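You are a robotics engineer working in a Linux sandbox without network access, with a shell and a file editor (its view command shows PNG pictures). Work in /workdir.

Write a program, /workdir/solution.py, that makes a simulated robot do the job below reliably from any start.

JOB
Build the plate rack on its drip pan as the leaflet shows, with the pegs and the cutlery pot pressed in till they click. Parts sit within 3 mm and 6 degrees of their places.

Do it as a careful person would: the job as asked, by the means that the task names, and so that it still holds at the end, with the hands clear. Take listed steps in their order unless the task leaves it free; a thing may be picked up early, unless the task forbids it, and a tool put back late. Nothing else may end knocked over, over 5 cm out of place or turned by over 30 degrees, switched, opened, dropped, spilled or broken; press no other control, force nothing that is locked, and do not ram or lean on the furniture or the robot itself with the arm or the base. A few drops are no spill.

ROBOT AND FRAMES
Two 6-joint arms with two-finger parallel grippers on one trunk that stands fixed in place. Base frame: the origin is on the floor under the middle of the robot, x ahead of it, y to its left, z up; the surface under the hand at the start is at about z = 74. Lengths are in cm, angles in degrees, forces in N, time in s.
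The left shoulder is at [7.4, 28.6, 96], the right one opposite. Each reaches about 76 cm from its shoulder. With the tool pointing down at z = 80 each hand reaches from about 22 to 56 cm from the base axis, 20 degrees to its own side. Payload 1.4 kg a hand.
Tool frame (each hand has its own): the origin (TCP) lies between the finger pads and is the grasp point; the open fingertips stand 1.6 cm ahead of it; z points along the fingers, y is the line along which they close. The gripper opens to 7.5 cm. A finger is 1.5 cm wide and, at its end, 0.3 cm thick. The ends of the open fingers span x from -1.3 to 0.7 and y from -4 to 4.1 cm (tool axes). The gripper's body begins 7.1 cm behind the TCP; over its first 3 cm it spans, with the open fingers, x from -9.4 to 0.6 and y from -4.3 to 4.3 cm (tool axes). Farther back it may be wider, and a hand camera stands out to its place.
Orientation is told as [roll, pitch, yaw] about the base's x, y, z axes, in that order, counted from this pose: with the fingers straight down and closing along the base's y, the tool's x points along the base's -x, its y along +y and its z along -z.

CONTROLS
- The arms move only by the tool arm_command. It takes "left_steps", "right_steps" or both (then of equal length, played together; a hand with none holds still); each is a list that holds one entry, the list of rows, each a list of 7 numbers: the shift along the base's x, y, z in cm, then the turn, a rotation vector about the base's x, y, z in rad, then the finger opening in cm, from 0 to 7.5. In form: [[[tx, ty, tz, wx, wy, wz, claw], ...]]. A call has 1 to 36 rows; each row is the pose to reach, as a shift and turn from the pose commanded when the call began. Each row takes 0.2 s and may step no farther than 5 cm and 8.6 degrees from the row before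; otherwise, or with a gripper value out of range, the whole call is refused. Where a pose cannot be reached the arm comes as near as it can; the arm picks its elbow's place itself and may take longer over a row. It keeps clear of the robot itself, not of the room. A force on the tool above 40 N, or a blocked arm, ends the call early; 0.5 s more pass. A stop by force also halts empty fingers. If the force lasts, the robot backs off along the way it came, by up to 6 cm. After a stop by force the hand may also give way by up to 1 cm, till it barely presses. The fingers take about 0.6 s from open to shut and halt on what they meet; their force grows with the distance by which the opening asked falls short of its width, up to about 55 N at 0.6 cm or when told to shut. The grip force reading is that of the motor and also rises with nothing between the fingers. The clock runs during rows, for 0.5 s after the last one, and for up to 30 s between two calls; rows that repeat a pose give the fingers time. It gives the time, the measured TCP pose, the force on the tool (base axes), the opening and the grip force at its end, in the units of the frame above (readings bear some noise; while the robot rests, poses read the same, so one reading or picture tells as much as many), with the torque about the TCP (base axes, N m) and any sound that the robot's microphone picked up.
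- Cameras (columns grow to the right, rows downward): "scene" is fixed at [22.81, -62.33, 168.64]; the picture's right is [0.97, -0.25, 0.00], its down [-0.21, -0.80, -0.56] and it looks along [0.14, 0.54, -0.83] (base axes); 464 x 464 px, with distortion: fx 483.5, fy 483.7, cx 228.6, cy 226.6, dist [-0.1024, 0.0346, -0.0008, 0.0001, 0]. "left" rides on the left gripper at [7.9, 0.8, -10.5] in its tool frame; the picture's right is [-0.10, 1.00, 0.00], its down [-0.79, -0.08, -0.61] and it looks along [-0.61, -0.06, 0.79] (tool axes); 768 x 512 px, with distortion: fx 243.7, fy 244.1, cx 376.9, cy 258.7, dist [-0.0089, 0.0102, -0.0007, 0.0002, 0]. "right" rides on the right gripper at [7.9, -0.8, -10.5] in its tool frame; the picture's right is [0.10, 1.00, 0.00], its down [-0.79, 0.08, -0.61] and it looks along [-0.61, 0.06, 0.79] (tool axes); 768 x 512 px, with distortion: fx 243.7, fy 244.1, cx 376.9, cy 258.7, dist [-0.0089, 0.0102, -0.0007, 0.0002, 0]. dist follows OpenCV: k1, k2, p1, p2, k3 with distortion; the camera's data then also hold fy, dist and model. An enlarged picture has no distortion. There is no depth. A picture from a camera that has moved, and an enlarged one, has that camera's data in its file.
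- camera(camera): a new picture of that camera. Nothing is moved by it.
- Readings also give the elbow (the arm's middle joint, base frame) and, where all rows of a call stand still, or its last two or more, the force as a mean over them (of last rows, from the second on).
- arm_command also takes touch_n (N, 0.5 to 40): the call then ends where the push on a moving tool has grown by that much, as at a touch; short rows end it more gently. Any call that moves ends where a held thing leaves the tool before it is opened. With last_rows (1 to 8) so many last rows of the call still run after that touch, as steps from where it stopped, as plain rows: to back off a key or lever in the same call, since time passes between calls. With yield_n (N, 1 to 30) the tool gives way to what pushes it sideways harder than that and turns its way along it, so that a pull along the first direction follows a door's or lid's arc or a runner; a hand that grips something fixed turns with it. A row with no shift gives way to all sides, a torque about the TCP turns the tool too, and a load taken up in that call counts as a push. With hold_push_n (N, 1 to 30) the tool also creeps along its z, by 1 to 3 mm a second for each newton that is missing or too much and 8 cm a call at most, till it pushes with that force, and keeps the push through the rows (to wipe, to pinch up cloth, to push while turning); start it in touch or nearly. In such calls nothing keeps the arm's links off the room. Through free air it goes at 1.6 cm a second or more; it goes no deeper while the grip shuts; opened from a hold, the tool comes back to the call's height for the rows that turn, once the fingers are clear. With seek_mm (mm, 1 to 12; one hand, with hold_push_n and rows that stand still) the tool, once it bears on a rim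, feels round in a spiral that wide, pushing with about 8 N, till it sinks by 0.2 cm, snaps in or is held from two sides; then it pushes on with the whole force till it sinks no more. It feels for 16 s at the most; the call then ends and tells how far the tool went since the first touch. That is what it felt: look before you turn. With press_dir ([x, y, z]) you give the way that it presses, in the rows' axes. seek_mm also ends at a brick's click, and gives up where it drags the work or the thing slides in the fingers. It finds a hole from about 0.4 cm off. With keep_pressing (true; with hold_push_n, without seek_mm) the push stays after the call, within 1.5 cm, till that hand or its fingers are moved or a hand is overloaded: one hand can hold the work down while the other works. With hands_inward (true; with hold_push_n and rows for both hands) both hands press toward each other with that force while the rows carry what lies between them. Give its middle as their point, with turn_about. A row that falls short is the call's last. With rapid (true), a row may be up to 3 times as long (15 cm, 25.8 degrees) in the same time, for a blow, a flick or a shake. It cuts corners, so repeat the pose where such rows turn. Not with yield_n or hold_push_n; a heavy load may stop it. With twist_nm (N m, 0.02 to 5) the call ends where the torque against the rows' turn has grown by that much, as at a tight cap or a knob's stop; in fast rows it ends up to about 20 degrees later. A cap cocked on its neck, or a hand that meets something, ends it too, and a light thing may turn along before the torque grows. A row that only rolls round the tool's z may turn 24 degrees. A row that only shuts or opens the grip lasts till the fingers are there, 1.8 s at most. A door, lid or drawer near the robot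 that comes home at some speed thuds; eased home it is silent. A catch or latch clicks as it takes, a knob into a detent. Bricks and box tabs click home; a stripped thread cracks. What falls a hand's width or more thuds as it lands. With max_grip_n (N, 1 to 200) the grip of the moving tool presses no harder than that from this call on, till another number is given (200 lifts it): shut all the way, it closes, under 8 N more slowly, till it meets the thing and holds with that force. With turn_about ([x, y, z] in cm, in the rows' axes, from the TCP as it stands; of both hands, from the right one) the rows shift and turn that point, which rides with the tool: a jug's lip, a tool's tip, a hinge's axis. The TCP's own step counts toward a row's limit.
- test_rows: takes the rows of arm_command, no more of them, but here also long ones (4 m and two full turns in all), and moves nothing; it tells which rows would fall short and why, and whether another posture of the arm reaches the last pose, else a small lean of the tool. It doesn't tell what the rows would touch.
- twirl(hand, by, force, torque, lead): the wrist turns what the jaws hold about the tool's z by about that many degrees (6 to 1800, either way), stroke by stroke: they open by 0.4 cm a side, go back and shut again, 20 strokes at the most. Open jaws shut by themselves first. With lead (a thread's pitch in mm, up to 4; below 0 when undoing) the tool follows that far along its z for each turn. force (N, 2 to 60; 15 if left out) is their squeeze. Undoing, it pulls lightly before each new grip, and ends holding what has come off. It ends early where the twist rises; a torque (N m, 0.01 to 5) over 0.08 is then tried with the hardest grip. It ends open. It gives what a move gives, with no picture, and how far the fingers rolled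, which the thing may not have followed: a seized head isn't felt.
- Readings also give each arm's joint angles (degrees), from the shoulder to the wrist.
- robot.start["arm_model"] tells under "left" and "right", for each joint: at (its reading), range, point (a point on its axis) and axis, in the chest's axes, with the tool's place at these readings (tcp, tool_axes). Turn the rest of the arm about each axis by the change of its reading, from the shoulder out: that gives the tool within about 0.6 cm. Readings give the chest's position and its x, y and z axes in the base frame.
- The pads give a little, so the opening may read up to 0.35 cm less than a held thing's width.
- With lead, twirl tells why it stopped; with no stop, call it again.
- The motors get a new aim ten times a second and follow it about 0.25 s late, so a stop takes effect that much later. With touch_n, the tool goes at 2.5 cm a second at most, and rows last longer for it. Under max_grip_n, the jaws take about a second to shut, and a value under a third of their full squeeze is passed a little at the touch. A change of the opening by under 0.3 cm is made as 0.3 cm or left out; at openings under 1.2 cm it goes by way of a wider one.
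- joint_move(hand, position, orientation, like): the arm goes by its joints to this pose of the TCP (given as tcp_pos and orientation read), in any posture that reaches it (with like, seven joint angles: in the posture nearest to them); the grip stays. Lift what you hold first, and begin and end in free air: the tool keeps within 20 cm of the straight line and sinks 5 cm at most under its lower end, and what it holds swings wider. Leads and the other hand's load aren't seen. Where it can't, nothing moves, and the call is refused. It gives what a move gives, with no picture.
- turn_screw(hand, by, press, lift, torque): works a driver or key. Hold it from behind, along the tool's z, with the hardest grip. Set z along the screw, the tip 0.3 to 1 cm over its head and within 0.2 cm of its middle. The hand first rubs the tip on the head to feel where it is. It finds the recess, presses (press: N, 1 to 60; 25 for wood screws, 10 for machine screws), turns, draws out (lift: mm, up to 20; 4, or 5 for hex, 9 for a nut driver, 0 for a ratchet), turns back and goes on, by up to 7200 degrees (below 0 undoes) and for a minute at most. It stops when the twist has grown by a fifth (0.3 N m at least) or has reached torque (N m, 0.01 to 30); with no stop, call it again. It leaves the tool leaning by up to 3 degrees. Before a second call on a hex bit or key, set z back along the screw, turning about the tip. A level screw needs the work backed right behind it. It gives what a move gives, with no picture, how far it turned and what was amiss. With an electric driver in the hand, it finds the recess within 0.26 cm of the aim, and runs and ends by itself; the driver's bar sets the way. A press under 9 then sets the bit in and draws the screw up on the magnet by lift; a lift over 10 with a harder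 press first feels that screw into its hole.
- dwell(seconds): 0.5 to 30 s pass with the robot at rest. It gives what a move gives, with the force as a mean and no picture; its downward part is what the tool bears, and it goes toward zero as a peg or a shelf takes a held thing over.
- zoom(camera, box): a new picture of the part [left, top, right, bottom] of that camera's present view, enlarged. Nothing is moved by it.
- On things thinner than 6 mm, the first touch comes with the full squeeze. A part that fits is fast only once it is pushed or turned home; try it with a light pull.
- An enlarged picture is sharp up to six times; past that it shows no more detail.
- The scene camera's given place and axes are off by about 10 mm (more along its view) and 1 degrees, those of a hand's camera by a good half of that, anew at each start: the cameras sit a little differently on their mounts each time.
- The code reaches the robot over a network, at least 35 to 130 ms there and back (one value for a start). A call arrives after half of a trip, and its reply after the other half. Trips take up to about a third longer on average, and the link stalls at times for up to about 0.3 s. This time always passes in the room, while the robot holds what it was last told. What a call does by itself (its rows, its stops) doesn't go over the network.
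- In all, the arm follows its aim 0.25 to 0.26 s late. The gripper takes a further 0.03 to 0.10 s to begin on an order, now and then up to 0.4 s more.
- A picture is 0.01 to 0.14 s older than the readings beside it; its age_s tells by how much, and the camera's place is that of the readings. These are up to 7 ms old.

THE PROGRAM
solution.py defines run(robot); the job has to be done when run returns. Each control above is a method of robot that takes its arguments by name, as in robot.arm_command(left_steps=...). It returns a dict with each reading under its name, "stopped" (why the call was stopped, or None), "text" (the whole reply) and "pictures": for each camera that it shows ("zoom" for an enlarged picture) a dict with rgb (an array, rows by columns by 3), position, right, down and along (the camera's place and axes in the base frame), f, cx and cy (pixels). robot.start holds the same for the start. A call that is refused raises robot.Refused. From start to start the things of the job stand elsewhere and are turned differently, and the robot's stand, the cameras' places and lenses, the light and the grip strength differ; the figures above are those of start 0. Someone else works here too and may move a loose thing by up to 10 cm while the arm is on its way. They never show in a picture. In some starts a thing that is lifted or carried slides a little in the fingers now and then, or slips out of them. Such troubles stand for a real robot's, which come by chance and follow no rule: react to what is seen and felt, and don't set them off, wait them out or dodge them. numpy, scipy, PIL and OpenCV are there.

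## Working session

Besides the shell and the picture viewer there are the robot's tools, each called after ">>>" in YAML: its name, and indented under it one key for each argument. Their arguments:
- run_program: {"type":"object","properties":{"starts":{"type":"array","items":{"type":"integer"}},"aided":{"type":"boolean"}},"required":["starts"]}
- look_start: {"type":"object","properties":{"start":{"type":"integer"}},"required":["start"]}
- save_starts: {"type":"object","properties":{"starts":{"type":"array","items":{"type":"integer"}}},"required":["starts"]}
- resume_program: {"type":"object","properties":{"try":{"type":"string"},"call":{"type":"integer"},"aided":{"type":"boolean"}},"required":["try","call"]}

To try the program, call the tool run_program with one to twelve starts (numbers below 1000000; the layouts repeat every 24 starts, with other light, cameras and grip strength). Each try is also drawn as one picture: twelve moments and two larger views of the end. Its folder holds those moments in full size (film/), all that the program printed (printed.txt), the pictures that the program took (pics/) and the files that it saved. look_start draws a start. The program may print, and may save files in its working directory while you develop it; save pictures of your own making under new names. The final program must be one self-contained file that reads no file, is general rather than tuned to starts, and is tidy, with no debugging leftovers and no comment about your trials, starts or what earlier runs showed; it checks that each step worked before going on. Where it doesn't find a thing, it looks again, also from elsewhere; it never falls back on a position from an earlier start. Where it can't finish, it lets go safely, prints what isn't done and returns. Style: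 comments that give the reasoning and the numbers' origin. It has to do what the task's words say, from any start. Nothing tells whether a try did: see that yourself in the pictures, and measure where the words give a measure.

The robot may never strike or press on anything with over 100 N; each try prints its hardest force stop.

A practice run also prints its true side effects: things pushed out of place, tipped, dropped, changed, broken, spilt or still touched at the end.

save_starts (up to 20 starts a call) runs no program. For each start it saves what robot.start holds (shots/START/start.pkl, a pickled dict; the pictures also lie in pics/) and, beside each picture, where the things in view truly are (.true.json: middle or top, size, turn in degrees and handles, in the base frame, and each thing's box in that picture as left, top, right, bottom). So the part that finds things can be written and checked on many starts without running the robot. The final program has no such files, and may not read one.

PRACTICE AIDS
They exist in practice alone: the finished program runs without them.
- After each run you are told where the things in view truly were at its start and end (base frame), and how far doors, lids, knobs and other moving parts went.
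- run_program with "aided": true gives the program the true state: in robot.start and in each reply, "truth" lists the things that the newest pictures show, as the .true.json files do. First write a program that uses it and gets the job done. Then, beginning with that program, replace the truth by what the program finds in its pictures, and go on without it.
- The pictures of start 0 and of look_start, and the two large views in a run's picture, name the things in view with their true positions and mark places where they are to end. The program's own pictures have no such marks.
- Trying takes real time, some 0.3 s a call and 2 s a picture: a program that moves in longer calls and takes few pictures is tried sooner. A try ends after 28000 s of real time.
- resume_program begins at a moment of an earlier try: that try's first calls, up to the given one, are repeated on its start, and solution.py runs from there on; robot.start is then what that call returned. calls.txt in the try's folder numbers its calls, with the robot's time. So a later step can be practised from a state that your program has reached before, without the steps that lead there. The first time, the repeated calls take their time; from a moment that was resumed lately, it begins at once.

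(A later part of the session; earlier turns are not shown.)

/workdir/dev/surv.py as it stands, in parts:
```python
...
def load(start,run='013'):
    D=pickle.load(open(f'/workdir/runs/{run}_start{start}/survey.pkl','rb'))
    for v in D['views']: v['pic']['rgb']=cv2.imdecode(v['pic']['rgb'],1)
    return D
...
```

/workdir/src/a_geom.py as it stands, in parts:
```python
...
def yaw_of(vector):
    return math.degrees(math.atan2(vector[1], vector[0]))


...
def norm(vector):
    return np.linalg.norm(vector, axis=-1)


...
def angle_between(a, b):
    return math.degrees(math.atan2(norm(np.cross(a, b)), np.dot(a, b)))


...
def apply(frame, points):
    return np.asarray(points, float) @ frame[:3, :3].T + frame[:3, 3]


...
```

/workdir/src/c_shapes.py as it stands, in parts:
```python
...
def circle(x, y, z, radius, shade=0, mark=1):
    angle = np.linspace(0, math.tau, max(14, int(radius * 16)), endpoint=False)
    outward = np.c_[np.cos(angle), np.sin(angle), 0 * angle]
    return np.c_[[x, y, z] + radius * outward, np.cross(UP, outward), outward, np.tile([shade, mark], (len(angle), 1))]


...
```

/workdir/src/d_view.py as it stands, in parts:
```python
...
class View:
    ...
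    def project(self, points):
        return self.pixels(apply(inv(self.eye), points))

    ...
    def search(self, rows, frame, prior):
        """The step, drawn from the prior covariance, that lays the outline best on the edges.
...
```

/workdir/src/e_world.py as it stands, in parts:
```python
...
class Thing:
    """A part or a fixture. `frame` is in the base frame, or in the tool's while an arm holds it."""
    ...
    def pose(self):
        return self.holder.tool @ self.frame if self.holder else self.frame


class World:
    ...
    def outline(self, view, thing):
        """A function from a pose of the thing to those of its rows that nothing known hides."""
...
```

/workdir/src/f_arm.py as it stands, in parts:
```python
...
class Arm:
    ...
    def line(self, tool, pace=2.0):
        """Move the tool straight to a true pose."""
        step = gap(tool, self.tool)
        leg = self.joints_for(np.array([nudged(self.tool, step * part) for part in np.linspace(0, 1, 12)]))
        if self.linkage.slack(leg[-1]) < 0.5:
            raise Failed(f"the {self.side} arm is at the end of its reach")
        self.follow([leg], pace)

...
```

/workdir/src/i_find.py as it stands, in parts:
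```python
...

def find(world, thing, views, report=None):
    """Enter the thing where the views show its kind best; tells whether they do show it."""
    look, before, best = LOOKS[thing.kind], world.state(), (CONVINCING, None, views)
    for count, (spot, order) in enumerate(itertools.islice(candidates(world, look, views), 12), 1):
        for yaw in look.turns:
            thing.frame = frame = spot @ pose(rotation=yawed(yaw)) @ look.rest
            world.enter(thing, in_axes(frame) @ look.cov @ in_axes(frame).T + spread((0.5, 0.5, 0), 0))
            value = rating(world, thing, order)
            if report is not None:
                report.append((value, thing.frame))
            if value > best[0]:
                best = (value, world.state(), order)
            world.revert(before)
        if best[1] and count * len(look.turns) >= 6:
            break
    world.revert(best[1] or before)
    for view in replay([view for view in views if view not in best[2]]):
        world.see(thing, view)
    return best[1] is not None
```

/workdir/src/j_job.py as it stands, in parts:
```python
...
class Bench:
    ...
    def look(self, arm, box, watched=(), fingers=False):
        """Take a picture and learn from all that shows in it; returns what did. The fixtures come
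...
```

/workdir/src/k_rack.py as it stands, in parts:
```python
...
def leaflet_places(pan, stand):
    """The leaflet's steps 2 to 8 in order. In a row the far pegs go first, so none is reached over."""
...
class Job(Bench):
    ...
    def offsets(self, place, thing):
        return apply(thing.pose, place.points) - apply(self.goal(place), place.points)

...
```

```bash
cd /workdir && cat src/j_job.py src/k_rack.py
```

```text
# ---------------------------------------------------------------------------------------------
# The two arms at the table: looking, travelling, taking and passing things
# ---------------------------------------------------------------------------------------------

LEAFLET = Shape(plain=[((-30, 5, 16), (54, 10, 34))])  # with room for its spread, in a frame that leans back
LEAFLET_AT = pose((0, 20, 0), turn([-0.38, 0, 0]))     # from the peg stand
CHEST = Shape(plain=[((0, 0, 84.5), (28, 90, 11))])
# Moves that may have gone unseen: of a part between the pads (tool axes), and of one that lies about.
SLIDE = spread((0.6, 0.05, 0.6), (0.5, 5, 0.5))
SHOVE = spread((1.2, 1.2, 0.05), (0.3, 0.3, 5))
# Parts whose ends may be mixed up from afar, with the pose that swaps the ends.
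REVERSALS = {"green rail": pose(rotation=yawed(180)), "pot": pose(POT_HEIGHT * UP, turn([math.pi, 0, 0]))}
# Places to look from, mirrored for the two arms: degrees inward about the shoulder, radius, height,
# lean, and degrees that the camera glances inward. Each spot of the table shows from two or more.
STATIONS = [(35, 27, 100, 12, 0), (45, 30, 93, 20, -30), (40, 35, 101, 25, 20), (35, 24, 97, -12, 0), (15, 35, 101, 25, -25),
            (5, 27, 100, 12, 0), (-10, 22, 97, -12, 0), (-15, 35, 101, 25, 25), (-40, 35, 101, 25, 0), (-45, 24, 97, -5, 0)]


def between_pads(thing, cov):
    """A covariance in the axes of the tool that holds the thing, put into the thing's own."""
    return in_axes(thing.frame).T @ cov @ in_axes(thing.frame)


class Bench:
    def __init__(self, robot):
        self.world = World()
        self.arms = [Arm(robot, side, self.world) for side in ("left", "right")]
        self.pan, self.stand = Thing("pan"), Thing("stand")
        self.kit = [self.pan, self.stand] + [Thing(kind) for kind in ("green rail", "plain rail", "plain rail", "foot", "foot", "pot")]
        self.view = None

    def other(self, arm):
        return self.arms[arm is self.arms[0]]

    def held(self, arm):
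        return next((thing for thing in self.world.things if thing.holder is arm), None)

    def room(self, *solids, without=None):
        """All that stands on the table, and any further solids."""
        solids += tuple((thing.shape, thing.frame) for thing in self.world.things if not thing.holder and thing is not without)
        leaflet = [(LEAFLET, self.stand.frame @ LEAFLET_AT)] if self.stand.frame is not None else []
        return Room([*solids, *leaflet, (CHEST, pose())])

    def surroundings(self, arm):
        """The room with the other arm in it, and the balls of this hand and its load."""
        other, load, balls = self.other(arm), self.held(arm), hand_balls(max(arm.width, arm.opening))
        if load:
            own = load.shape.balls()
            balls = np.r_[balls, np.c_[apply(load.frame, own[:, :3]), own[:, 3]]]
        return self.room(arm_solid(other, other.tool, other.width)), balls

    def travel(self, arm, goal, pace=3.5):
        room, balls = self.surroundings(arm)
        arm.follow(room.route(arm, goal, balls), pace)

    def first_free(self, arm, tools, wanted):
        """The first of the tool poses that is in reach and has the wanted clearance, or None."""
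        (room, balls), tools = self.surroundings(arm), np.array(tools)
        good = np.isfinite(strain(arm, tools)) & (room.clearance(arm, tools, balls) > wanted)
        return tools[good.argmax()] if good.any() else None

    def park(self, arm):
        way = math.copysign(55, arm.linkage.base[1])
        goal = tool_pose(arm.linkage.base + yawed(way) @ [27, 0, 3], way, 10)
        if norm(gap(goal, arm.tool)) > 6:
            self.travel(arm, goal)

    # -- Looking

    def look(self, arm, box, watched=(), fingers=False):
        """Take a picture and learn from all that shows in it; returns what did. The fixtures come
        first, as they tell where the camera is. The watched things may have been moved a little."""
        self.view = view = arm.picture(box)
        if fingers:
            self.world.see_fingers(view)
        view.cover_gripper(arm.mount, arm.width, 0.2)
        load, astray = self.held(arm), {thing: SHOVE for thing in watched}
        if load:
            self.world.loosen([load], spread(0.015, 0.1))
            astray[load] = between_pads(load, SLIDE)
        order = sorted(self.world.things, key=lambda thing: (thing not in (self.pan, self.stand), thing is load))
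        seen = [thing for thing in order if thing.holder in (None, arm) and self.world.see(thing, view, astray.get(thing))]
        view.eye = arm.eye
        return seen

    def confirm(self, arm, box, *things):
        """Look, and give up on the places of those of the things that don't show."""
        seen = self.look(arm, box, things)
        missing = [thing for thing in things if thing not in seen]
        if missing:
            raise Missing(missing)

    def survey(self):
        views = []
        for arm in self.arms:
            self.park(self.other(arm))
            inward, first = -math.copysign(1, arm.linkage.base[1]), arm.given_mount is None
            arm.opening = arm.opening if self.held(arm) else FULL_OPEN
            for count, (azimuth, radius, z, lean, glance) in enumerate(STATIONS):
                x, y, _ = arm.linkage.base + yawed(inward * azimuth) @ [radius, 0, 0]
                tool = self.first_free(arm, [tool_pose([x, y, z], inward * (azimuth + glance), lean)], 2.5)
                if tool is not None:
                    self.travel(arm, tool)
                    self.look(arm, WIDE, fingers=first and count < 3)
                    views.append(self.view)
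        return views

    # -- Taking and passing

    def close_on(self, arm, thing, grasp):
        """From back along the fingers, go in by sight and shut them on the thing."""
        how = HANDLING[thing.kind]
        arm.opening = how.opening
        self.travel(arm, backed(thing.frame @ grasp, BACK))
        self.confirm(arm, WIDE, thing)
        if thing.kind in REVERSALS and self.world.reverse_if_better(thing, self.view, REVERSALS[thing.kind]):
            raise Failed(f"the {thing.kind} lies the other way round")
        arm.settle(backed(thing.frame @ grasp, BACK), [(0, 0, BACK)], 0.4)
        arm.line(thing.frame @ grasp)
        self.confirm(arm, CLOSE, thing)
        arm.settle(thing.frame @ grasp, [(0, 0, 0)], 0.12)
        arm.grip(0)
        if not how.fills(arm.width):
            raise Missing([thing])

    def take(self, arm, thing):
        """The thing now rides with the hand. The pads have centred it and squared it to themselves."""
        self.world.hand_over(thing, arm)
        self.world.loosen([thing], between_pads(thing, spread((0.08, 0.3, 0.08), (2, 0.7, 2))))

    def pick(self, arm, thing, grasp):
        self.park(self.other(arm))
        self.close_on(arm, thing, grasp)
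        self.take(arm, thing)
        arm.line(raised(arm.tool, LIFT))
        self.confirm(arm, CLOSE, thing)

    def pass_over(self, thing, meeting, grasp):
        giver, taker = thing.holder, self.other(thing.holder)
        self.travel(giver, meeting)
        self.confirm(giver, CLOSE, thing)
        self.world.hand_over(thing, None)
        try:
            self.close_on(taker, thing, grasp)
        except Failed:
            self.world.hand_over(thing, giver)
            raise
        self.take(taker, thing)
        giver.grip(HANDLING[thing.kind].opening)
        giver.line(backed(giver.tool, BACK))
        self.park(giver)
        self.confirm(taker, CLOSE, thing)

    def onward(self, giver, kind, grasp, finish, again):
        """The best way to pass a part to the other hand, and if need be and `again` back once more,
        given each arm's cost to finish with each grasp: its cost, meeting pose and the taker's grasp."""
        how, taker = HANDLING[kind], self.other(giver)
        cost, meetings = takeovers(giver, taker, kind, grasp)
        least, rest = cost.min((0, 2)), finish[taker].copy()
        if again and np.isinf(least + rest).all():
            for k in np.argsort(least)[:min(8, np.isfinite(least).sum())]:
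                rest[k] = self.onward(taker, kind, how.grasps[k], finish, False)[0]
        cost += rest[:, None]
        for m, k, s in zip(*np.unravel_index(np.argsort(cost, None)[:min(30, np.isfinite(cost).sum())], cost.shape)):
            frame, theirs = meetings[m] @ inv(grasp), how.spins[s] @ how.grasps[k]
            tools = np.array([frame @ theirs, backed(frame @ theirs, BACK), meetings[m], backed(meetings[m], BACK)])
            room, hand = self.room(arm_solid(giver, meetings[m], how.opening)), hand_balls(how.opening)
            if (room.clearance(taker, tools[:2], hand).min() > 0.3 and self.room().clearance(giver, tools[2:], hand).min() > 2
                    and self.room().distance(np.r_[riding(tools[0], hand), apply(frame, SHAPES[kind].balls()[:, :3])]).min() > 4):
                return cost[m, k, s], meetings[m], theirs
        return np.inf, None, None


# ---------------------------------------------------------------------------------------------
# Building the rack
# ---------------------------------------------------------------------------------------------

HOVER = 0.45                                  # cm over the mouth at which a part is lined up
FORCES = (6, 10, 14, 17, 20, 24, 28, 32)      # N; the task gives 6 to 30 for a push fit
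# Offsets (cm, along and across the view) for further tries at a hole; its chamfer catches 1.5 mm.
TRIES = [(0, 0), (0, 0), (0.17, 0), (-0.17, 0), (0, 0.17), (0, -0.17)]


class Place:
    """Where a part belongs, as a pose in the pan's frame, and the places that it rests on. It meets
    the mouth of its pocket or hole at `mouth` cm over its seat, with the given points of its own."""

    def __init__(self, name, kind, local, bases=()):
        self.name, self.kind, self.local, self.bases, self.thing = name, kind, local, bases, None
        self.pressed = len(bases) == 1
        self.mouth, self.points, self.within = [(LUG_HEIGHT, [(-8, 0, 0), (8, 0, 0)], 0.1), (TENON, [(0, 0, -TENON)], 0.06),
                                                (PIN_HEIGHT, [(-PIN_HOLE_X, 0, 0), (PIN_HOLE_X, 0, 0)], 0.1)][len(bases)]


def leaflet_places(pan, stand):
    """The leaflet's steps 2 to 8 in order. In a row the far pegs go first, so none is reached over."""
    feet = [Place(f"{side} foot", "foot", pose((x, 0, PAN_FLOOR), yawed(90)))
            for side, x in (("left", -PIN_HOLE_X), ("right", PIN_HOLE_X))]
    rails = [Place(f"{row} rail", kind, pose((0, y, PAN_FLOOR + FOOT[2])), feet)
             for row, kind, y in zip(("back", "middle", "front"), ("plain rail", "plain rail", "green rail"), PIN_X[::-1])]
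    pressed = []
    for rail, kind, holes in zip(rails + rails[2:], ("long peg", "long peg", "short peg", "pot"),
                                 (PEG_HOLE_X, PEG_HOLE_X, PEG_HOLE_X[:3], PEG_HOLE_X[3:])):
        row = [Place(f"{kind} in hole {PEG_HOLE_X.index(x) + 1} of the {rail.name}", kind, rail.local @ pose((x, 0, RAIL[2])), [rail])
               for x in holes]
        pressed += sorted(row, key=lambda place: -norm((pan @ place.local)[:3, 3] - stand))
    return feet + rails + pressed


class Job(Bench):
    def __init__(self, robot):
        super().__init__(robot)
        self.slots, self.places = list(STAND_SLOTS), []

    # -- Where things are and where they go

    def gather(self):
        """Look the table over till all things whose places are unknown are found."""
        for _ in range(3):
            lost = [thing for thing in self.kit if thing not in self.world.things and thing not in self.pan.riders]
            if not lost:
                return
            views = self.survey()
            for thing in lost:
                before = thing.frame
                if find(self.world, thing, views) and thing is self.pan:
                    self.orient_pan(before)

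    def orient_pan(self, before):
        """The pan looks the same both ways round. The green rail goes on the side of the arm that
        fetches the short pegs, or stays where it is, and what was built rides along."""
        ways = [self.pan.frame, self.pan.frame @ pose(rotation=yawed(180))]
        holes = [(x, PIN_X[0], 0) for x in PEG_HOLE_X[:3]]
        self.pan.frame = min(ways, key=lambda way: -way[:3, 0] @ before[:3, 0] if self.pan.riders
                             else norm(apply(way, holes) - self.arms[1].linkage.base).max())
        for rider in self.pan.riders:
            self.world.spawn(rider, self.pan, inv(before) @ rider.frame, spread((0.12, 0.12, 0.02), 0.4))

    def goal(self, place, height=0.0):
        """The pose for a part at this height over its seat, going by the parts that it rests on."""
        asked = [base.thing.frame @ inv(base.local) @ place.local for base in place.bases] or [self.pan.frame @ place.local]
        frame = asked[0]
        if len(asked) == 2:
            left, right = (apply(frame, point) for frame, point in zip(asked, place.points))
            frame = pose((left + right) / 2, yawed(yaw_of(right - left)))
        return raised(aligned(frame, 2, UP), height)

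    def offsets(self, place, thing):
        return apply(thing.pose, place.points) - apply(self.goal(place), place.points)

    # -- Getting a part into a hand that can fit it

    def finishing(self, place, grasps=None, without=None):
        """For each arm, the cost of fitting a part with each grasp."""
        how = HANDLING[place.kind]
        return {arm: stances(arm, self.room(without=without), place.kind, self.goal(place), how.grasps)[0] + how.fitting for arm in self.arms}

    def choose(self, place):
        """The arm, the part and the grasp that serve this place best."""
        how = HANDLING[place.kind]
        stock = [(thing, thing.frame) for thing in self.world.things if thing.kind == place.kind and thing not in self.pan.riders]
        stock = stock or [(slot, self.stand.frame @ pose((*slot[1], COLLAR_TOP))) for slot in self.slots if slot[0] == place.kind]
        finish, options = self.finishing(place, without=stock[0][0] if len(stock) == 1 else None), []
        for arm, (source, frame) in itertools.product(self.arms, stock):
            costs, spins = stances(arm, self.room(), place.kind, frame, how.grasps)
            options += [(costs[k] + how.carrying[k], finish[arm][k], arm, source, spins[k] @ how.grasps[k])
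                        for k in np.flatnonzero(np.isfinite(costs))]
        if not options:
            raise Failed(f"no hand can get at a {place.kind}")
        best = min(options, key=lambda option: option[0] + option[1])
        for again in (False, True):
            if best[0] + best[1] > (np.inf if again else 2 * HAND_OVER) or np.isinf(best[1]):
                for count, (cost, _, arm, source, grasp) in enumerate(sorted(options, key=lambda option: option[0])):
                    if count >= 8 and (again or count >= 30 or np.isfinite(best[1])) or again and np.isfinite(best[1]):
                        break
                    rest = self.onward(arm, place.kind, grasp, finish, again)[0]
                    best = min(best, (cost, rest, arm, source, grasp), key=lambda option: option[0] + option[1])
        if np.isinf(best[1]):
            raise Failed(f"no grasp serves for the {place.name}")
        arm, source, grasp = best[2:]
        if not isinstance(source, Thing):
            self.slots.remove(source)
            self.stand.shape = stand_shape(self.slots)
            source = self.world.spawn(Thing(place.kind), self.stand, pose((*source[1], COLLAR_TOP)), spread(0.04, 1))
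            self.kit.append(source)
        return arm, source, grasp

    def fetch(self, place):
        """A part for this place, held so that it can be fitted, and its frame turned to suit."""
        thing = next((thing for thing in self.world.things if thing.holder), None)
        if not thing:
            arm, thing, grasp = self.choose(place)
            self.pick(arm, thing, grasp)
        how = HANDLING[place.kind]
        for _ in range(3):
            grasp = inv(thing.frame)
            cost, spins = stances(thing.holder, self.room(), place.kind, self.goal(place), grasp[None], 0.5)
            if np.isfinite(cost[0]) and how.fits(grasp):
                thing.frame = thing.frame @ inv(spins[0])
                return thing
            cost, meeting, theirs = self.onward(thing.holder, place.kind, grasp, self.finishing(place), True)
            if np.isinf(cost):
                break
            self.pass_over(thing, meeting, theirs)
        raise Failed(f"the {place.kind} cannot be brought to its place as it is held")

    # -- Fitting it

    def line_up(self, place, thing, aside):
        """Bring the part over the mouth, by sight."""
        arm, box = thing.holder, CLOSE if place.pressed else WIDE
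        for _ in range(5):
            self.confirm(arm, box, thing)
            over = pose(aside) @ self.goal(place, place.mouth + HOVER)
            miss = apply(thing.pose, place.points) - apply(over, place.points)
            if norm(miss * [1, 1, 0.4]).max() < place.within:
                return
            arm.settle(over @ inv(thing.frame), apply(thing.frame, place.points), 0.7 * place.within)

    def lower(self, place, thing, aside):
        """Go down in small steps, steering till the mouth is passed, till the arm trails its aim by
        4 mm: that is 2 to 4 N. Tells whether the part went in."""
        arm, lag = thing.holder, 0.0
        arm.aim = arm.read
        while lag < 0.4:
            height = self.offsets(place, thing)[:, 2].mean()
            if height < (0.7 if place.pressed else -0.15):
                break
            step, drop = np.zeros(6), 0.22 if height > place.mouth - 0.5 else 0.35
            if height > place.mouth:
                step = 0.6 * gap(pose(aside) @ self.goal(place, height) @ inv(thing.frame), arm.tool)
            step[2] = -drop
            arm.creep(step)
            lag = max(0.0, lag + drop - height + self.offsets(place, thing)[:, 2].mean())
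        arm.unsettle(0.5, 2)
        self.confirm(arm, CLOSE if place.pressed else WIDE, thing)
        return self.offsets(place, thing)[:, 2].max() < (place.mouth - 0.17 if place.pressed else 0.25)

    def press(self, place, thing):
        """Push harder and harder, keeping the part upright over its hole, till it clicks."""
        arm = thing.holder
        try:
            for force in FORCES:
                if arm.clicks:
                    break
                height = self.offsets(place, thing)[0, 2]
                arm.push(self.goal(place, height) @ inv(thing.frame), force, thing.pose[:3, 3])
                arm.unsettle(0.7, 2)
                self.world.loosen([thing], between_pads(thing, spread((0.1, 0.02, 0.1), (0.2, 2, 0.2))))
                self.look(arm, CLOSE)
        finally:
            height = 0 if arm.clicks else self.offsets(place, thing)[0, 2]
            arm.push(self.goal(place, height) @ inv(thing.frame), 0, thing.pose[:3, 3])

    def let_go(self, thing):
        arm = thing.holder
        self.world.hand_over(thing, None)
        self.world.loosen([thing], spread(0.12, 1))
        arm.grip(HANDLING[thing.kind].opening)
        arm.unsettle(0, 1.5)
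        arm.line(backed(arm.tool, BACK))

    def fit(self, place, thing):
        arm, held = thing.holder, inv(thing.frame)
        inward = unit((arm.linkage.base - self.goal(place)[:3, 3]) * [1, 1, 0])
        above = [pose(back * inward) @ self.goal(place, up) @ held for up, back in ((7, 0), (7, 3), (6, 6), (4.5, 2))]
        start = self.first_free(arm, above, 1.5)
        self.travel(arm, self.goal(place, LIFT) @ held if start is None else start)
        self.confirm(arm, WIDE, thing, self.pan)
        arm.clicks = 0
        for along, across in TRIES:
            aside = yawed(yaw_of(thing.pose[:3, 3] - arm.eye[:3, 3])) @ [along, across, 0]
            self.travel(arm, self.goal(place, place.mouth + HOVER + 0.2) @ inv(thing.frame), 1.5)
            self.line_up(place, thing, aside)
            if self.lower(place, thing, aside):
                break
            arm.line(raised(arm.tool, 2.2))
            self.world.loosen([thing], between_pads(thing, spread((0.1, 0.02, 0.1), (0.2, 1, 0.2))))
            self.confirm(arm, WIDE, thing)
        else:
            raise Failed(f"the {place.name} does not go in")
        if place.pressed:
            self.press(place, thing)
        self.let_go(thing)
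        self.world.loosen([self.pan, *self.pan.riders], spread((0.04, 0.04, 0), (0, 0, 0.15)))
        for rider in self.pan.riders:
            self.world.loosen([rider], spread((0.03, 0.03, 0.01), 0.1))
        if arm.clicks and place.pressed:
            return self.fasten(place, thing)
        self.confirm(arm, WIDE, thing)
        miss = self.offsets(place, thing)
        if abs(miss[:, 2]).max() > 0.22 or norm(miss).max() > 0.4:
            raise Failed(f"the {place.name} is not seated")
        if place.pressed:
            return self.fasten(place, thing)
        self.world.assume(thing, self.goal(place), spread((0.15, 0.15, 0.03), (0.3, 0.1, 0.8)), self.pan)
        self.pan.riders.append(thing)
        place.thing = thing

    def fasten(self, place, thing):
        """A part that has clicked in is one piece with its rail."""
        rail = place.bases[0]
        self.world.forget(thing)
        self.kit.remove(thing)
        rail.thing.shape = rail.thing.shape.bearing(thing.shape, *(inv(rail.local) @ place.local)[:3, 3])
        place.thing = thing

    # -- The whole

    def recover(self, trouble):
        """Get the hands clear, and give up on the places of what has gone missing or left a hand."""
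        lost = list(getattr(trouble, "things", ()))
        for arm in self.arms:
            load = self.held(arm)
            if load and not HANDLING[load.kind].fills(arm.width):
                lost.append(load)
            elif load:
                lost = [thing for thing in lost if thing is not load]
                self.world.loosen([load], between_pads(load, 4 * SLIDE))
                arm.line(raised(arm.tool, LIFT))
        for thing in dict.fromkeys(lost + (self.pan.riders if self.pan in lost else [])):
            self.world.forget(thing)
        for arm in self.arms:
            if not self.held(arm) and arm.opening < 1:
                arm.grip(min(FULL_OPEN, arm.width + 2))
            if not self.held(arm):
                arm.line(backed(arm.tool, BACK / 2))

    def build(self):
        self.gather()
        self.places = leaflet_places(self.pan.frame, self.arms[1].linkage.base)
        for place in self.places:
            for _ in range(4):
                try:
                    self.gather()
                    self.fit(place, self.fetch(place))
                    break
                except Failed as trouble:
                    print(f"{place.name}: {trouble}; trying again")
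                    self.recover(trouble)
            else:
                raise Failed(f"the {place.name} could not be fitted")
        for arm in self.arms:
            self.park(arm)


def run(robot):
    job = Job(robot)
    try:
        job.build()
    except Failed as trouble:
        print("Not done:", trouble)
```

```bash
cd /workdir && cat dev/lib.py dev/harness.py dev/layouts.py dev/dbg.py dev/mont.py dev/calls.py dev/exp_survey.py; cat dev/exp_press1.py; ls runs runs/013_start0 | head -80
```

```text
import glob,sys,pickle,time,json
sys.path.insert(0,'/workdir/dev')
from mont import mont
for _f in sorted(glob.glob('/workdir/src/[a-z]_*.py')):
    exec(compile(open(_f).read(),_f,'exec'),globals())
np.set_printoptions(precision=2,suppress=True,linewidth=170)
from dbg import *
import os,re,copy,traceback,builtins
LOG=open('log.txt','w');CALLS=[]
def say(*a): print(*a,file=LOG,flush=True)
def both(*a): say(*a);print(*a,flush=True)
class Tap:
    def __init__(s,r): s.r=r;s.start=r.start;s.Refused=r.Refused;s.n=0;s.truth=r.start.get('truth');s.t=0
    def __getattr__(s,name):
        def call(**k):
            out=getattr(s.r,name)(**k);s.n+=1;s.truth=out.get('truth') or s.truth;s.t=out.get('t',s.t)
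            CALLS.append((name,k,{a:b for a,b in out.items() if a!='pictures'}))
            for p in (out.get('pictures') or {}).values(): s.pic=p
            snd=[l for l in out['text'].split('\n') if re.search('sound|heard|click|thud',l)]
            if out.get('stopped') or snd: say(f'  [{s.n}] STOP/SOUND',out.get('stopped'),snd)
            return out
        return call
def snapshot(job):
    memo={id(a.robot):None for a in job.arms};memo.update({id(s):s for s in SHAPES.values()})
    return copy.deepcopy(job.world,memo)
def install():
    os.makedirs('look',exist_ok=True);look=Job.look;see=World.see;line=[]
    def see2(self,thing,arm,view,astray=None):
        before=inv(arm.eye)@thing.pose;ok=see(self,thing,arm,view,astray);f=thing.last_fit
        if f: line.append(f'{thing.kind[:2]}{"*" if thing.holder else ""}{"+" if ok else "-"}{f.support*100:.0f}/{f.marks*100:.0f}:{norm(f.step[:3]):.2f}')
        return ok
    def look2(self,arm,*a,**k):
        del line[:];pre=snapshot(self);out=look(self,arm,*a,**k);n=arm.robot.n
        say(f'  [{n}] look {arm.side[0]}',' '.join(line))
        cv2.imwrite(f'look/{n:04d}.jpg',draw(self.world,self.view)[:,:,::-1],[1,88])
        pic=dict(arm.robot.pic);pic['rgb']=cv2.imencode('.jpg',pic['rgb'],[1,96])[1]
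        pickle.dump(dict(pre=pre,post=snapshot(self),pic=pic,side=arm.side),open(f'look/{n:04d}.pkl','wb'))
        return out
    Job.look=look2;World.see=see2
def finish(): pickle.dump(CALLS,open('calls.pkl','wb'))
def restore(robot,path):
    w=pickle.load(open(path,'rb'))['post'];job=Job.__new__(Job);job.world=w
    job.arms=job.left,job.right=w.members[:2]
    for a in job.arms:
        a.robot=robot
        if not hasattr(a,'load'): a.load=np.zeros(6)
    for t in w.things:
        if t.kind!='stand' and not getattr(t,'pegs',None): t.shape=SHAPES[t.kind]
        if t.kind in('pan','stand'): setattr(job,t.kind,t)
    return job
from surv import *
class Sim:
    """perfect kinematic robot"""
    def __init__(s,start):
        s.start=start;s.T={k:pose(start[k+'_tcp_pos'],Rotation.from_euler('xyz',start[k+'_orientation'],degrees=True).as_matrix()@FINGERS_DOWN) for k in('left','right')};s.w={'left':7.5,'right':7.5};s.rows=0;s.holdw=1
    def arm_command(s,**k):
        for side in s.T:
            if side+'_steps' in k:
                rows=np.array(k[side+'_steps'][0]);P=[pose()]+[pose(r[:3],turn(r[3:6])) for r in rows];s.rows+=len(rows)+2.5
                for a,b in zip(P,P[1:]): g=gap(b,a);assert norm(g[:3])<5 and norm(g[3:])<.15,g
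                assert len(rows)<=36
                s.T[side]=nudged(s.T[side],rows[-1,:6]);s.w[side]=max(rows[-1,6],s.holdw)
        out={'text':'','stopped':None}
        for side,T in s.T.items():
            out.update({side+'_tcp_pos':T[:3,3],side+'_orientation':Rotation.from_matrix(T[:3,:3]@FINGERS_DOWN).as_euler('xyz',degrees=True),side+'_grip_width':s.w[side],side+'_ft_force':[0,0,0]})
        return out
def desc(g): return f'x{g[0,3]:.0f}z{g[2,3]:.1f}l{math.degrees(math.acos(-g[2,2])):.0f}'
class Dry(Job):
    def gather(s): pass
    def look(s,arm,box,watched=(),fingers=False): arm.given_mount=pose((7.9,0,-10.5));s.view=None;arm.robot.rows+=6;return s.world.things
    def close_on(s,arm,thing,grasp):
        arm.robot.holdw=max(HANDLING[thing.kind].widths)-.1;s.log.append(f'{thing.kind[0]}:{arm.side[0].upper()}{desc(grasp)}');super().close_on(arm,thing,grasp)
    def press(s,place,thing): thing.holder.line(s.goal(place)@inv(thing.frame));thing.holder.clicks=1
    def lower(s,place,thing,aside): thing.holder.line(s.goal(place)@inv(thing.frame));return True
    def pass_over(s,*a): s.log.append('=>');super().pass_over(*a)
    def recover(s,t): s.log.append(f'TROUBLE {t}');raise t
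World.reverse_if_better=lambda *a:False
def layout(s,rng=None):
    D=load(s);job=Dry(Sim(D['start']));job.log=[];w=job.world;tr=truth_things(D['truth'])
    T=pickle.load(open(f'/workdir/tmp/pot{s}.pkl','rb'))[0];T=aligned(T,2,unit(T[:3,2]*[1,1,0]));T[2,3]=76.9+.8*(s not in(0,2,3,4));tr.append(('pot',T,0))
    for t in job.kit:
        i=[k for k,_,_ in tr].index(t.kind);t.frame=tr.pop(i)[1]
        if t.kind in('foot','plain rail','green rail'): t.frame[2,3]=max(t.frame[2,3],74)
        w.enter(t,spread(.1,.5))
    if rng is not None:
        shift=pose((*rng.uniform(-4,4,2),0))
        for t in job.kit: t.frame=shift@t.frame
        pot=job.kit[-1]
        for _ in range(200):
            c=apply(job.stand.frame,(*rng.uniform([-35,-15],[22,25]),0));F=pose((*c[:2],77.7),yawed(rng.uniform(0,360)))@pose((-4.2,0,0),turn([0,math.pi/2,0]))
            if 22<c[0]<60 and c[1]>-55 and job.room(without=pot).distance(apply(F,np.linspace((0,0,1),(0,0,7.4),6))).min()>2.85: pot.frame=F;break
        g=job.kit[2]
        if rng.random()<.4: g.frame=g.frame@pose(rotation=yawed(180))
    job.orient_pan(None)
    return job
if __name__=='__main__':
    for s in map(int,sys.argv[1:]):
        job=layout(s%12,np.random.default_rng(s) if s>11 else None);t0=time.time()
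        try: job.build()
        except Failed as e: job.log.append(f'FAILED {e}')
        f=lambda T,k=0:f'({T[0,3]:.0f},{T[1,3]:.0f},{yaw_of(T[:,k]):.0f})'
        print(s,f(job.pan.frame),' '.join(x for i,x in enumerate(job.log) if x[0] not in 'ls' or int(x[-2:].replace('l',''))>45),'cpu',round(time.time()-t0),'t',round(job.arms[0].robot.rows*.2),flush=True)
from lib import *
def draw(world,view,things=None):
    im=view.rgb.copy()
    for t in things or world.things:
        rows=world.outline(view,t)(t.pose)
        for p in view.project(apply(t.pose,rows[:,:3])): cv2.circle(im,tuple(int(x) for x in np.round(p*4)),3,(255,0,0) if t.holder else (0,0,255),-1,cv2.LINE_AA,2)
    return im
def truth_things(truth):
    out=[];pegs=[]
    for t in truth:
        n=t['name'];c=np.array(t['centre']);k={'drip pan':'pan','rack foot':'foot'}.get(n,n)
        if 'peg' in k: pegs.append((k,c,t['yaw']));continue
        h={'pan':.7,'foot':1.85}.get(k,.9)
        out.append((k,pose(c-[0,0,h],yawed(t['yaw']+(90 if k=='foot' else 0))),t['tilt']))
    L=np.array([c for k,c,_ in pegs if k=='long peg'])
    if len(L)==8:
        u=np.linalg.svd(L[:,:2]-L[:,:2].mean(0))[2][0];u=u*-np.sign(u[1]);R=yawed(yaw_of(u))
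        out.append(('stand',pose(np.r_[L[:,:2].mean(0),74]-R@[0,9.375,0],R),0))
    return out
def deg(s): return s*[1,1,1,57.3,57.3,57.3]
import sys,pickle,numpy as np,cv2,glob
def mont(ims,out,cols=2,scale=1.0,labels=None):
    ims=[cv2.resize(i,None,fx=scale,fy=scale,interpolation=cv2.INTER_AREA) if scale!=1 else i.copy() for i in ims]
    h=max(i.shape[0] for i in ims);w=max(i.shape[1] for i in ims)
    rows=(len(ims)+cols-1)//cols
    M=np.zeros((rows*h,cols*w,3),np.uint8)
    for k,i in enumerate(ims):
        i=np.ascontiguousarray(i if i.ndim==3 else np.dstack([i]*3))
        if labels is not None: cv2.putText(i,str(labels[k]),(4,16),0,0.55,(255,0,255),2)
        M[k//cols*h:k//cols*h+i.shape[0],k%cols*w:k%cols*w+i.shape[1]]=i
    cv2.imwrite(out,M[:,:,::-1])
if __name__=='__main__':
    # mont.py cols scale run:n,n,n run:n ...
    ims=[];lab=[]
    for a in sys.argv[3:]:
        r,ns=a.split(':');d=glob.glob(f'/workdir/runs/*{r}')[-1]
        for n in ns.split(','): ims.append(cv2.imread(f'{d}/look/{int(n):04d}.jpg')[:,:,::-1]);lab.append(f'{r}:{n}')
    mont(ims,'/workdir/tmp/a.png',int(sys.argv[1]),float(sys.argv[2]),lab)
from dbg import *
ST=pickle.load(open('/workdir/shots/1/start.pkl','rb'))
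LK={s:Linkage(ST['arm_model'][s],np.array([0,0,96.])) for s in('left','right')}
def rp(r,s): return pose(r[s+'_tcp_pos'],Rotation.from_euler('xyz',r[s+'_orientation'],degrees=True).as_matrix()@FINGERS_DOWN)
def trace(run,start):
    C=pickle.load(open(run+'/calls.pkl','rb'));aim={s:rp(start,s) for s in LK};out=[]
    for n,(name,k,r) in enumerate(C,1):
        if name!='arm_command': continue
        s='left' if 'left_steps' in k else 'right';rows=k[s+'_steps'][0];aim[s]=nudged(aim[s],np.array(rows[-1][:6]))
        if r['stopped']: aim[s]=rp(r,s)
        q=LK[s].joints(rp(r,s));F=np.r_[r.get(s+'_mean force') or r[s+'_ft_force'],np.array(r[s+'_torque'])*100]
        out.append(dict(n=n,s=s,q=q,qc=LK[s].joints(aim[s]),F=F,tau=LK[s].jacobian(q).T@F/100,rows=len(rows),r=r))
    return out
import sys; sys.path.insert(0,'/workdir/dev')
from harness import *
def run(robot):
    robot=Tap(robot);job=Job(robot);out=[];seen={}
    try:
        for arm,other in (job.arms,job.arms[::-1]):
            sg=-np.sign(arm.linkage.base[1]);job.park(other)
            for st in [(a,27,100,12,0) for a in (55,35,5,-25,-50)]+[(a,35,101,25,h) for a,h in((-40,0),(-15,25),(15,-25),(40,20))]+[(45,30,93,20,-30),(15,22,95,0,0)]:
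                a,r,z,l,h=st
                T=tool_pose([*(arm.linkage.base+yawed(sg*a)@[r,0,0])[:2],z],sg*(a+h),l)
                if arm.linkage.slack(arm.joints_for(T))<3: print('skip',st);continue
                job.travel(arm,T);arm.picture(WIDE);pic=dict(robot.pic);pic['rgb']=cv2.imencode('.png',pic['rgb'])[1]
                for t in robot.truth: seen[t['name'],tuple(t['centre'])]=t
                out.append(dict(side=arm.side,st=st,pic=pic,reply=CALLS[-2][2]))
    except Exception: print(traceback.format_exc()[-500:])
    pickle.dump(dict(start={k:v for k,v in robot.start.items() if k!='pictures'},views=out,truth=list(seen.values())),open('survey.pkl','wb'))
import sys; sys.path.insert(0,'/workdir/dev')
from harness import *
import lib
def run(robot):
    install();robot=Tap(robot)
    try: main(robot)
    except Exception: both(traceback.format_exc()[-900:])
    finish()
def main(robot):
    job=restore(robot,'/workdir/runs/010_start1/look/0262.pkl');w=job.world;L,R=job.arms;pan=job.pan
    rails=sorted([t for t in w.things if 'rail' in t.kind],key=lambda t:-t.frame[0,3])
    def err(t,goal): return deg(gap(t.pose,goal))
    slots=list(STAND_SLOTS)
    for slot,rail,x,below in((4,0,-7.5,1.5),(5,0,-2.5,4),(6,0,2.5,4),(8,2,-7.5,0),(9,2,-2.5,0)):
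        kind,(sx,sy)=STAND_SLOTS[slot];slots.remove(STAND_SLOTS[slot]);job.stand.shape=stand_shape(slots)
        if below: HANDLING[kind]=Handling(1.3,1.9,ROUND,3.0,rod_grasps([10.4-below],PEG_LEANS))
        t=w.spawn(kind,job.stand,pose((sx,sy,COLLAR_TOP)),spread(.04,1));rail=rails[rail]
        x*=np.sign(rail.frame[:3,0]@pan.frame[:3,0]);local=pose((x,0,RAIL[2]))
        arm,grasp,spin=job.choose(t,rail.frame@local);goal=lambda:aligned(rail.frame@local,2,UP)@spin
        both('==',t.kind,arm.side,grasp[:3,3],grasp[:3,2])
        job.pick(arm,t,grasp);say('  inhand',deg(gap(inv(t.frame),grasp)),arm.width)
        job.travel(arm,raised(goal(),3.5)@inv(t.frame))
        job.look(arm,WIDE);arm.line(raised(goal(),1.7)@inv(t.frame))
        for attempt in range(3):
            for k in range(4):
                job.look(arm,CLOSE);e=gap(t.pose@pose((0,0,-TENON)),raised(goal(),.4));say('  line',deg(e))
                if norm(e[:2])<.05: break
                for j in range(3):
                    arm.settle(raised(goal(),1.7)@inv(t.frame),apply(t.frame,[(0,0,-TENON)]),.04,1)
                    e=gap(t.pose@pose((0,0,-TENON)),raised(goal(),.4));say('    settle',deg(e))
                    if norm(e[:2])<.04: break
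            arm.heard='';aim=arm.read;top=arm.read
            for k in range(8):
                why=arm.send([[0,0,-.07*i,0,0,0] for i in(1,2,3,3,3)]);aim=raised(aim,-.21)
                say(f'  [{robot.n}] down',err(t,goal()),'F',arm.force.round(1),'lag',deg(gap(aim,arm.read)))
                if arm.read[2,3]-aim[2,3]>.2 or arm.force[2]>5: break
            arm.unsettle(.5,2);job.look(arm,CLOSE);say('  touch',err(t,goal()))
            if err(t,goal())[2]<1.1: break
            arm.line(raised(goal(),2.5)@inv(t.frame));arm.line(raised(goal(),1.7)@inv(t.frame))
        slide=in_axes(inv(t.frame))@spread((.1,.02,.1),(.2,2,.2))@in_axes(inv(t.frame)).T
        for force in (5,8,11,14,17,20,23,26,29,32):
            h=err(t,goal())[2]
            aim=arm.push(aim,raised(goal(),h)@inv(t.frame),force,t.pose[:3,3])
            e0=err(t,goal());arm.unsettle(.7,2);w.loosen([t],slide);job.look(arm,CLOSE)
            say(f'  [{robot.n}] push {force} pre',e0,'post',err(t,goal()),'F',arm.force.round(1),'inhand',deg(gap(inv(t.frame),grasp))[3:])
            if 'click' in arm.heard: break
        h=err(t,goal())[2];aim=arm.push(aim,raised(goal(),h)@inv(t.frame),0,t.pose[:3,3])
        arm.unsettle(0,2);job.look(arm,CLOSE);say('  relaxed',err(t,goal()),arm.force,'sag',np.degrees(arm.errors[SAG]))
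        job.let_go(arm,t);job.look(arm,CLOSE);both(t.kind,'left',err(t,goal()),robot.t,'click' in arm.heard,force)
runs:
002_start1
003_start0
004_start0
005_start1
005_start5
006_start0
006_start1
006_start2
006_start4
006_start8
006_start9
007_start8
008_start8
009_start4
010_start1
011_start1
012_start1
013_start0
013_start1
013_start10
013_start11
013_start2
013_start3
013_start4
013_start5
013_start6
013_start7
013_start8
013_start9

runs/013_start0:
calls.txt
film
film.png
log.txt
pics
printed.txt
solution.py
survey.pkl
```

```bash
cd /workdir && cat > dev/hooks.py <<'EOF'


# ======================================================================= development hooks
import os, re, copy, traceback, pickle, time, io
np.set_printoptions(precision=2, suppress=True, linewidth=170)
LOG = open('log.txt', 'w'); CALLS = []
def say(*a): print(*a, file=LOG, flush=True)
def deg(s): return s * [1, 1, 1, 57.3, 57.3, 57.3]
class Tap:
    def __init__(s, r, n=0): s.r = r; s.start = r.start; s.Refused = r.Refused; s.n = n; s.truth = r.start.get('truth'); s.t = 0
    def __getattr__(s, name):
        def call(**k):
            out = getattr(s.r, name)(**k); s.n += 1; s.truth = out.get('truth') or s.truth; s.t = out.get('t', s.t)
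            CALLS.append((name, k, {a: b for a, b in out.items() if a != 'pictures'}))
            for p in (out.get('pictures') or {}).values(): s.pic = p
            snd = [l for l in out['text'].split('\n') if re.search('sound|heard|click|thud|short|slid|slip|reach', l)]
            if out.get('stopped') or snd: say(f'  [{s.n}] STOP/SOUND', out.get('stopped'), snd)
            return out
        return call
class Pk(pickle.Pickler):
    def persistent_id(s, o):
        if isinstance(o, Tap): return ('tap',)
        if isinstance(o, View): return ('view',)
        if isinstance(o, type) and globals().get(o.__name__) is o and o.__module__ == Thing.__module__: return ('class', o.__name__)
        if isinstance(o, Shape):
            for k, v in SHAPES.items():
                if v is o: return ('shape', k)
def dumps(o):
    f = io.BytesIO(); Pk(f, 2).dump(o); return f.getvalue()
def loads(b, robot=None):
    class U(pickle.Unpickler):
        def persistent_load(s, p): return {'tap': lambda: robot, 'view': lambda: None, 'class': lambda: globals()[p[1]], 'shape': lambda: SHAPES[p[1]]}[p[0]]()
    return U(io.BytesIO(b)).load()
def draw(world, view, things=None):
    im = view.rgb.copy()
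    for t in things or world.things:
        rows = world.outline(view, t)(t.pose)
        for p in view.project(apply(t.pose, rows[:, :3])): cv2.circle(im, tuple(int(x) for x in np.round(p * 4)), 3, (255, 0, 0) if t.holder else (0, 0, 255), -1, cv2.LINE_AA, 2)
    return im
def brief(x):
    if isinstance(x, Arm): return x.side
    if isinstance(x, Thing): return x.kind
    if isinstance(x, Place): return x.name
    if isinstance(x, np.ndarray) and x.shape == (4, 4): return f'{x[:3, 3].round(1)}z{x[:3, 2].round(2)}'
    if isinstance(x, tuple): return '(' + ' '.join(map(brief, x)) + ')'
    if isinstance(x, (dict, list)): return '..'
    return str(x)
def install(tap):
    os.makedirs('look', exist_ok=True); os.makedirs('snap', exist_ok=True); look = Bench.look; see = World.see; line = []
    def see2(self, thing, view, astray=None):
        ok = see(self, thing, view, astray); f = thing.last_fit
        if f: line.append(f'{thing.kind[:2]}{"*" if thing.holder else ""}{"+" if ok else "-"}{f.support*100:.0f}/{f.marks*100:.0f}:{norm(f.step[:3]):.2f}')
        return ok
    def look2(self, arm, *a, **k):
        del line[:]; pre = dumps(self); out = look(self, arm, *a, **k); n = tap.n
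        say(f'  [{n}] look {arm.side[0]}', ' '.join(line))
        cv2.imwrite(f'look/{n:04d}.jpg', draw(self.world, self.view)[:, :, ::-1], [1, 88])
        pic = dict(tap.pic); pic['rgb'] = cv2.imencode('.jpg', pic['rgb'], [1, 96])[1]
        pickle.dump(dict(pre=pre, post=dumps(self), pic=pic, side=arm.side, truth=tap.truth, args=dumps((a, k))), open(f'look/{n:04d}.pkl', 'wb'))
        return out
    Bench.look = look2; World.see = see2
    def trace(cls, name, snap=False, after=None):
        old = getattr(cls, name)
        def new(self, *a, **k):
            say(f'[{tap.n}] t{tap.t:.0f} {name}', *map(brief, a)); t0 = time.process_time()
            if snap:
                open(f'snap/{tap.n:04d}_{name}.pkl', 'wb').write(dumps(self)); pickle.dump(CALLS, open('calls.pkl', 'wb'))
            out = old(self, *a, **k); dt = time.process_time() - t0
            if out is not None or after: say(f'   {name} ->', brief(out), after(self, *a) if after else '', f'cpu {dt:.0f}' if dt > 5 else '')
            return out
        setattr(cls, name, new)
    off = lambda self, place, thing, *a: str(self.offsets(place, thing).round(2).tolist()) + f' tilt {angle_between(thing.pose[:3, 2], UP):.1f} F {thing.holder.force if thing.holder else ""}'
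    trace(Job, 'fetch', True); trace(Job, 'fit', True, off); trace(Job, 'choose'); trace(Job, 'recover', True); trace(Bench, 'survey', True)
    trace(Bench, 'pick', False, lambda self, arm, thing, grasp: f'inhand {deg(gap(inv(thing.frame), grasp))} w {arm.width}')
    trace(Bench, 'pass_over', True, lambda self, thing, m, grasp: f'inhand {deg(gap(inv(thing.frame), grasp))} w {thing.holder.width}')
    for name in 'line_up', 'lower', 'press': trace(Job, name, False, off)
    push = Arm.push
    def push2(self, tool, force, through):
        push(self, tool, force, through); say(f'  [{tap.n}] push {force} miss {deg(gap(self.tool, tool))} F {self.force}')
    Arm.push = push2
    settle = Arm.settle
    def settle2(self, tool, points, within, *a):
        m = lambda: norm(apply(tool, points) - apply(self.tool, points)).max(); m0, n0 = m(), tap.n
        settle(self, tool, points, within, *a); say(f'  [{tap.n}] settle {m0:.2f} -> {m():.2f} in {tap.n - n0} (want {within:.2f})')
    Arm.settle = settle2
    old_find = find
    def find2(world, thing, views):
        t0 = time.process_time(); ok = old_find(world, thing, views); say('  find', thing.kind, ok, brief(thing.frame), f'yaw {yaw_of(thing.frame[:, 0]):.0f}' if ok else '', f'cpu {time.process_time() - t0:.0f}'); return ok
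    globals()['find'] = find2
real_run = run
def run(robot):
    tap = Tap(robot, int(os.path.basename(RESUME)[:4]) if RESUME else 0); install(tap)
    try:
        if RESUME:
            job = loads(open(RESUME, 'rb').read(), tap); Job.__new__ = lambda cls, *a: job if a else object.__new__(cls); Job.__init__ = lambda *a: None
        real_run(tap)
    except Exception:
        say(traceback.format_exc()); print(traceback.format_exc()[-700:])
    pickle.dump(CALLS, open('calls.pkl', 'wb')); print('end', tap.n, 'calls', round(tap.t), 's')
EOF
cat > dev/build.py <<'EOF'
import sys,glob
src=''.join(open(f).read() for f in sorted(glob.glob('/workdir/src/[a-z]_*.py')))
mode=sys.argv[1]
if mode!='final':
    src+=open('/workdir/dev/hooks.py').read()+f'RESUME={(glob.glob(sys.argv[2])[0] if len(sys.argv)>2 else None)!r}\n'
open('/workdir/solution.py','w').write(src);compile(src,'s','exec');print(mode,len(src.splitlines()),'lines')
EOF
python - <<'EOF'
import re
p='/workdir/src/k_rack.py';s=open(p).read()
s=s.replace("""        self.places = leaflet_places(self.pan.frame, self.arms[1].linkage.base)
        for place in self.places:
            for _ in range(4):""","""        self.places = self.places or leaflet_places(self.pan.frame, self.arms[1].linkage.base)
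        for place in [place for place in self.places if not place.thing]:
            for _ in range(4):""")
open(p,'w').write(s)
p='/workdir/src/i_find.py';s=open(p).read()
s=s.replace("def find(world, thing, views, report=None):","def find(world, thing, views):").replace("""            if report is not None:
                report.append((value, thing.frame))
""","")
open(p,'w').write(s)
EOF
cat dev/surv.py dev/t_find.py; python dev/build.py dev; nproc; free -g
```

```text
from dbg import *
class Fake:
    def __init__(s,start): s.start=start;s.pic=None
    def zoom(s,**k): return {'pictures':{'zoom':s.pic}}
def load(start,run='013'):
    D=pickle.load(open(f'/workdir/runs/{run}_start{start}/survey.pkl','rb'))
    for v in D['views']: v['pic']['rgb']=cv2.imdecode(v['pic']['rgb'],1)
    return D
def visit(job,robot,v):
    arm=job.arms[v['side']=='right'];arm.take(v['reply']);robot.pic=v['pic'];return arm
from surv import *
def views_of(s):
    D=load(s);robot=Fake(D['start']);job=Job(robot);views=[]
    for v in sorted([v for v in D['views'] if v['st'] in STATIONS],key=lambda v:(v['side'],STATIONS.index(v['st']))):
        arm=visit(job,robot,v);job.look(arm,WIDE,fingers=sum(x.arm is arm for x in views)<3);views.append(job.view)
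    return D,job,views
def match(k,T,tr):
    for kk,U,_ in tr:
        if kk==k and norm(T[:2,3]-U[:2,3])<2 and abs(wrap(yaw_of(T[:,2*(k=='pot')])-yaw_of(U[:,2*(k=='pot')]),360 if k in('green rail','stand','pot') else 180))<6: return True
if __name__=='__main__':
    for s in map(int,sys.argv[1:]):
        D,job,views=views_of(s);tr=truth_things(D['truth'])+[('pot',pickle.load(open(f'/workdir/tmp/pot{s}.pkl','rb'))[0],0)];w=job.world;t0=time.time();out=[]
        for n,t in enumerate(job.kit):
            rep=[];ok=find(w,t,views,rep);k=t.kind
            out.append(f"{k[:2]}{'' if ok and match(k,t.frame,tr) else '!!'} {max([v for v,T in rep if match(k,T,tr)]+[0])*100:.0f}/{max([v for v,T in rep if not match(k,T,tr)]+[0])*100:.0f}")
        print(s,' | '.join(out),round(time.time()-t0),flush=True)
dev 1864 lines
2
               total        used        free      shared  buff/cache   available
Mem:               3           0           3           0           0           3
Swap:              0           0           0
```

```bash
cd /workdir && (nohup sh -c 'while true; do echo $(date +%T) $(free -m | sed -n 2p | awk "{print \$3}") $(ps -eo rss,comm | grep -i python | awk "{printf \"%d \", \$1/1024}"); sleep 20; done' > tmp/mem.log 2>&1 &) ; sleep 1; cat tmp/mem.log
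```

```text
13:31:12 348 17
```

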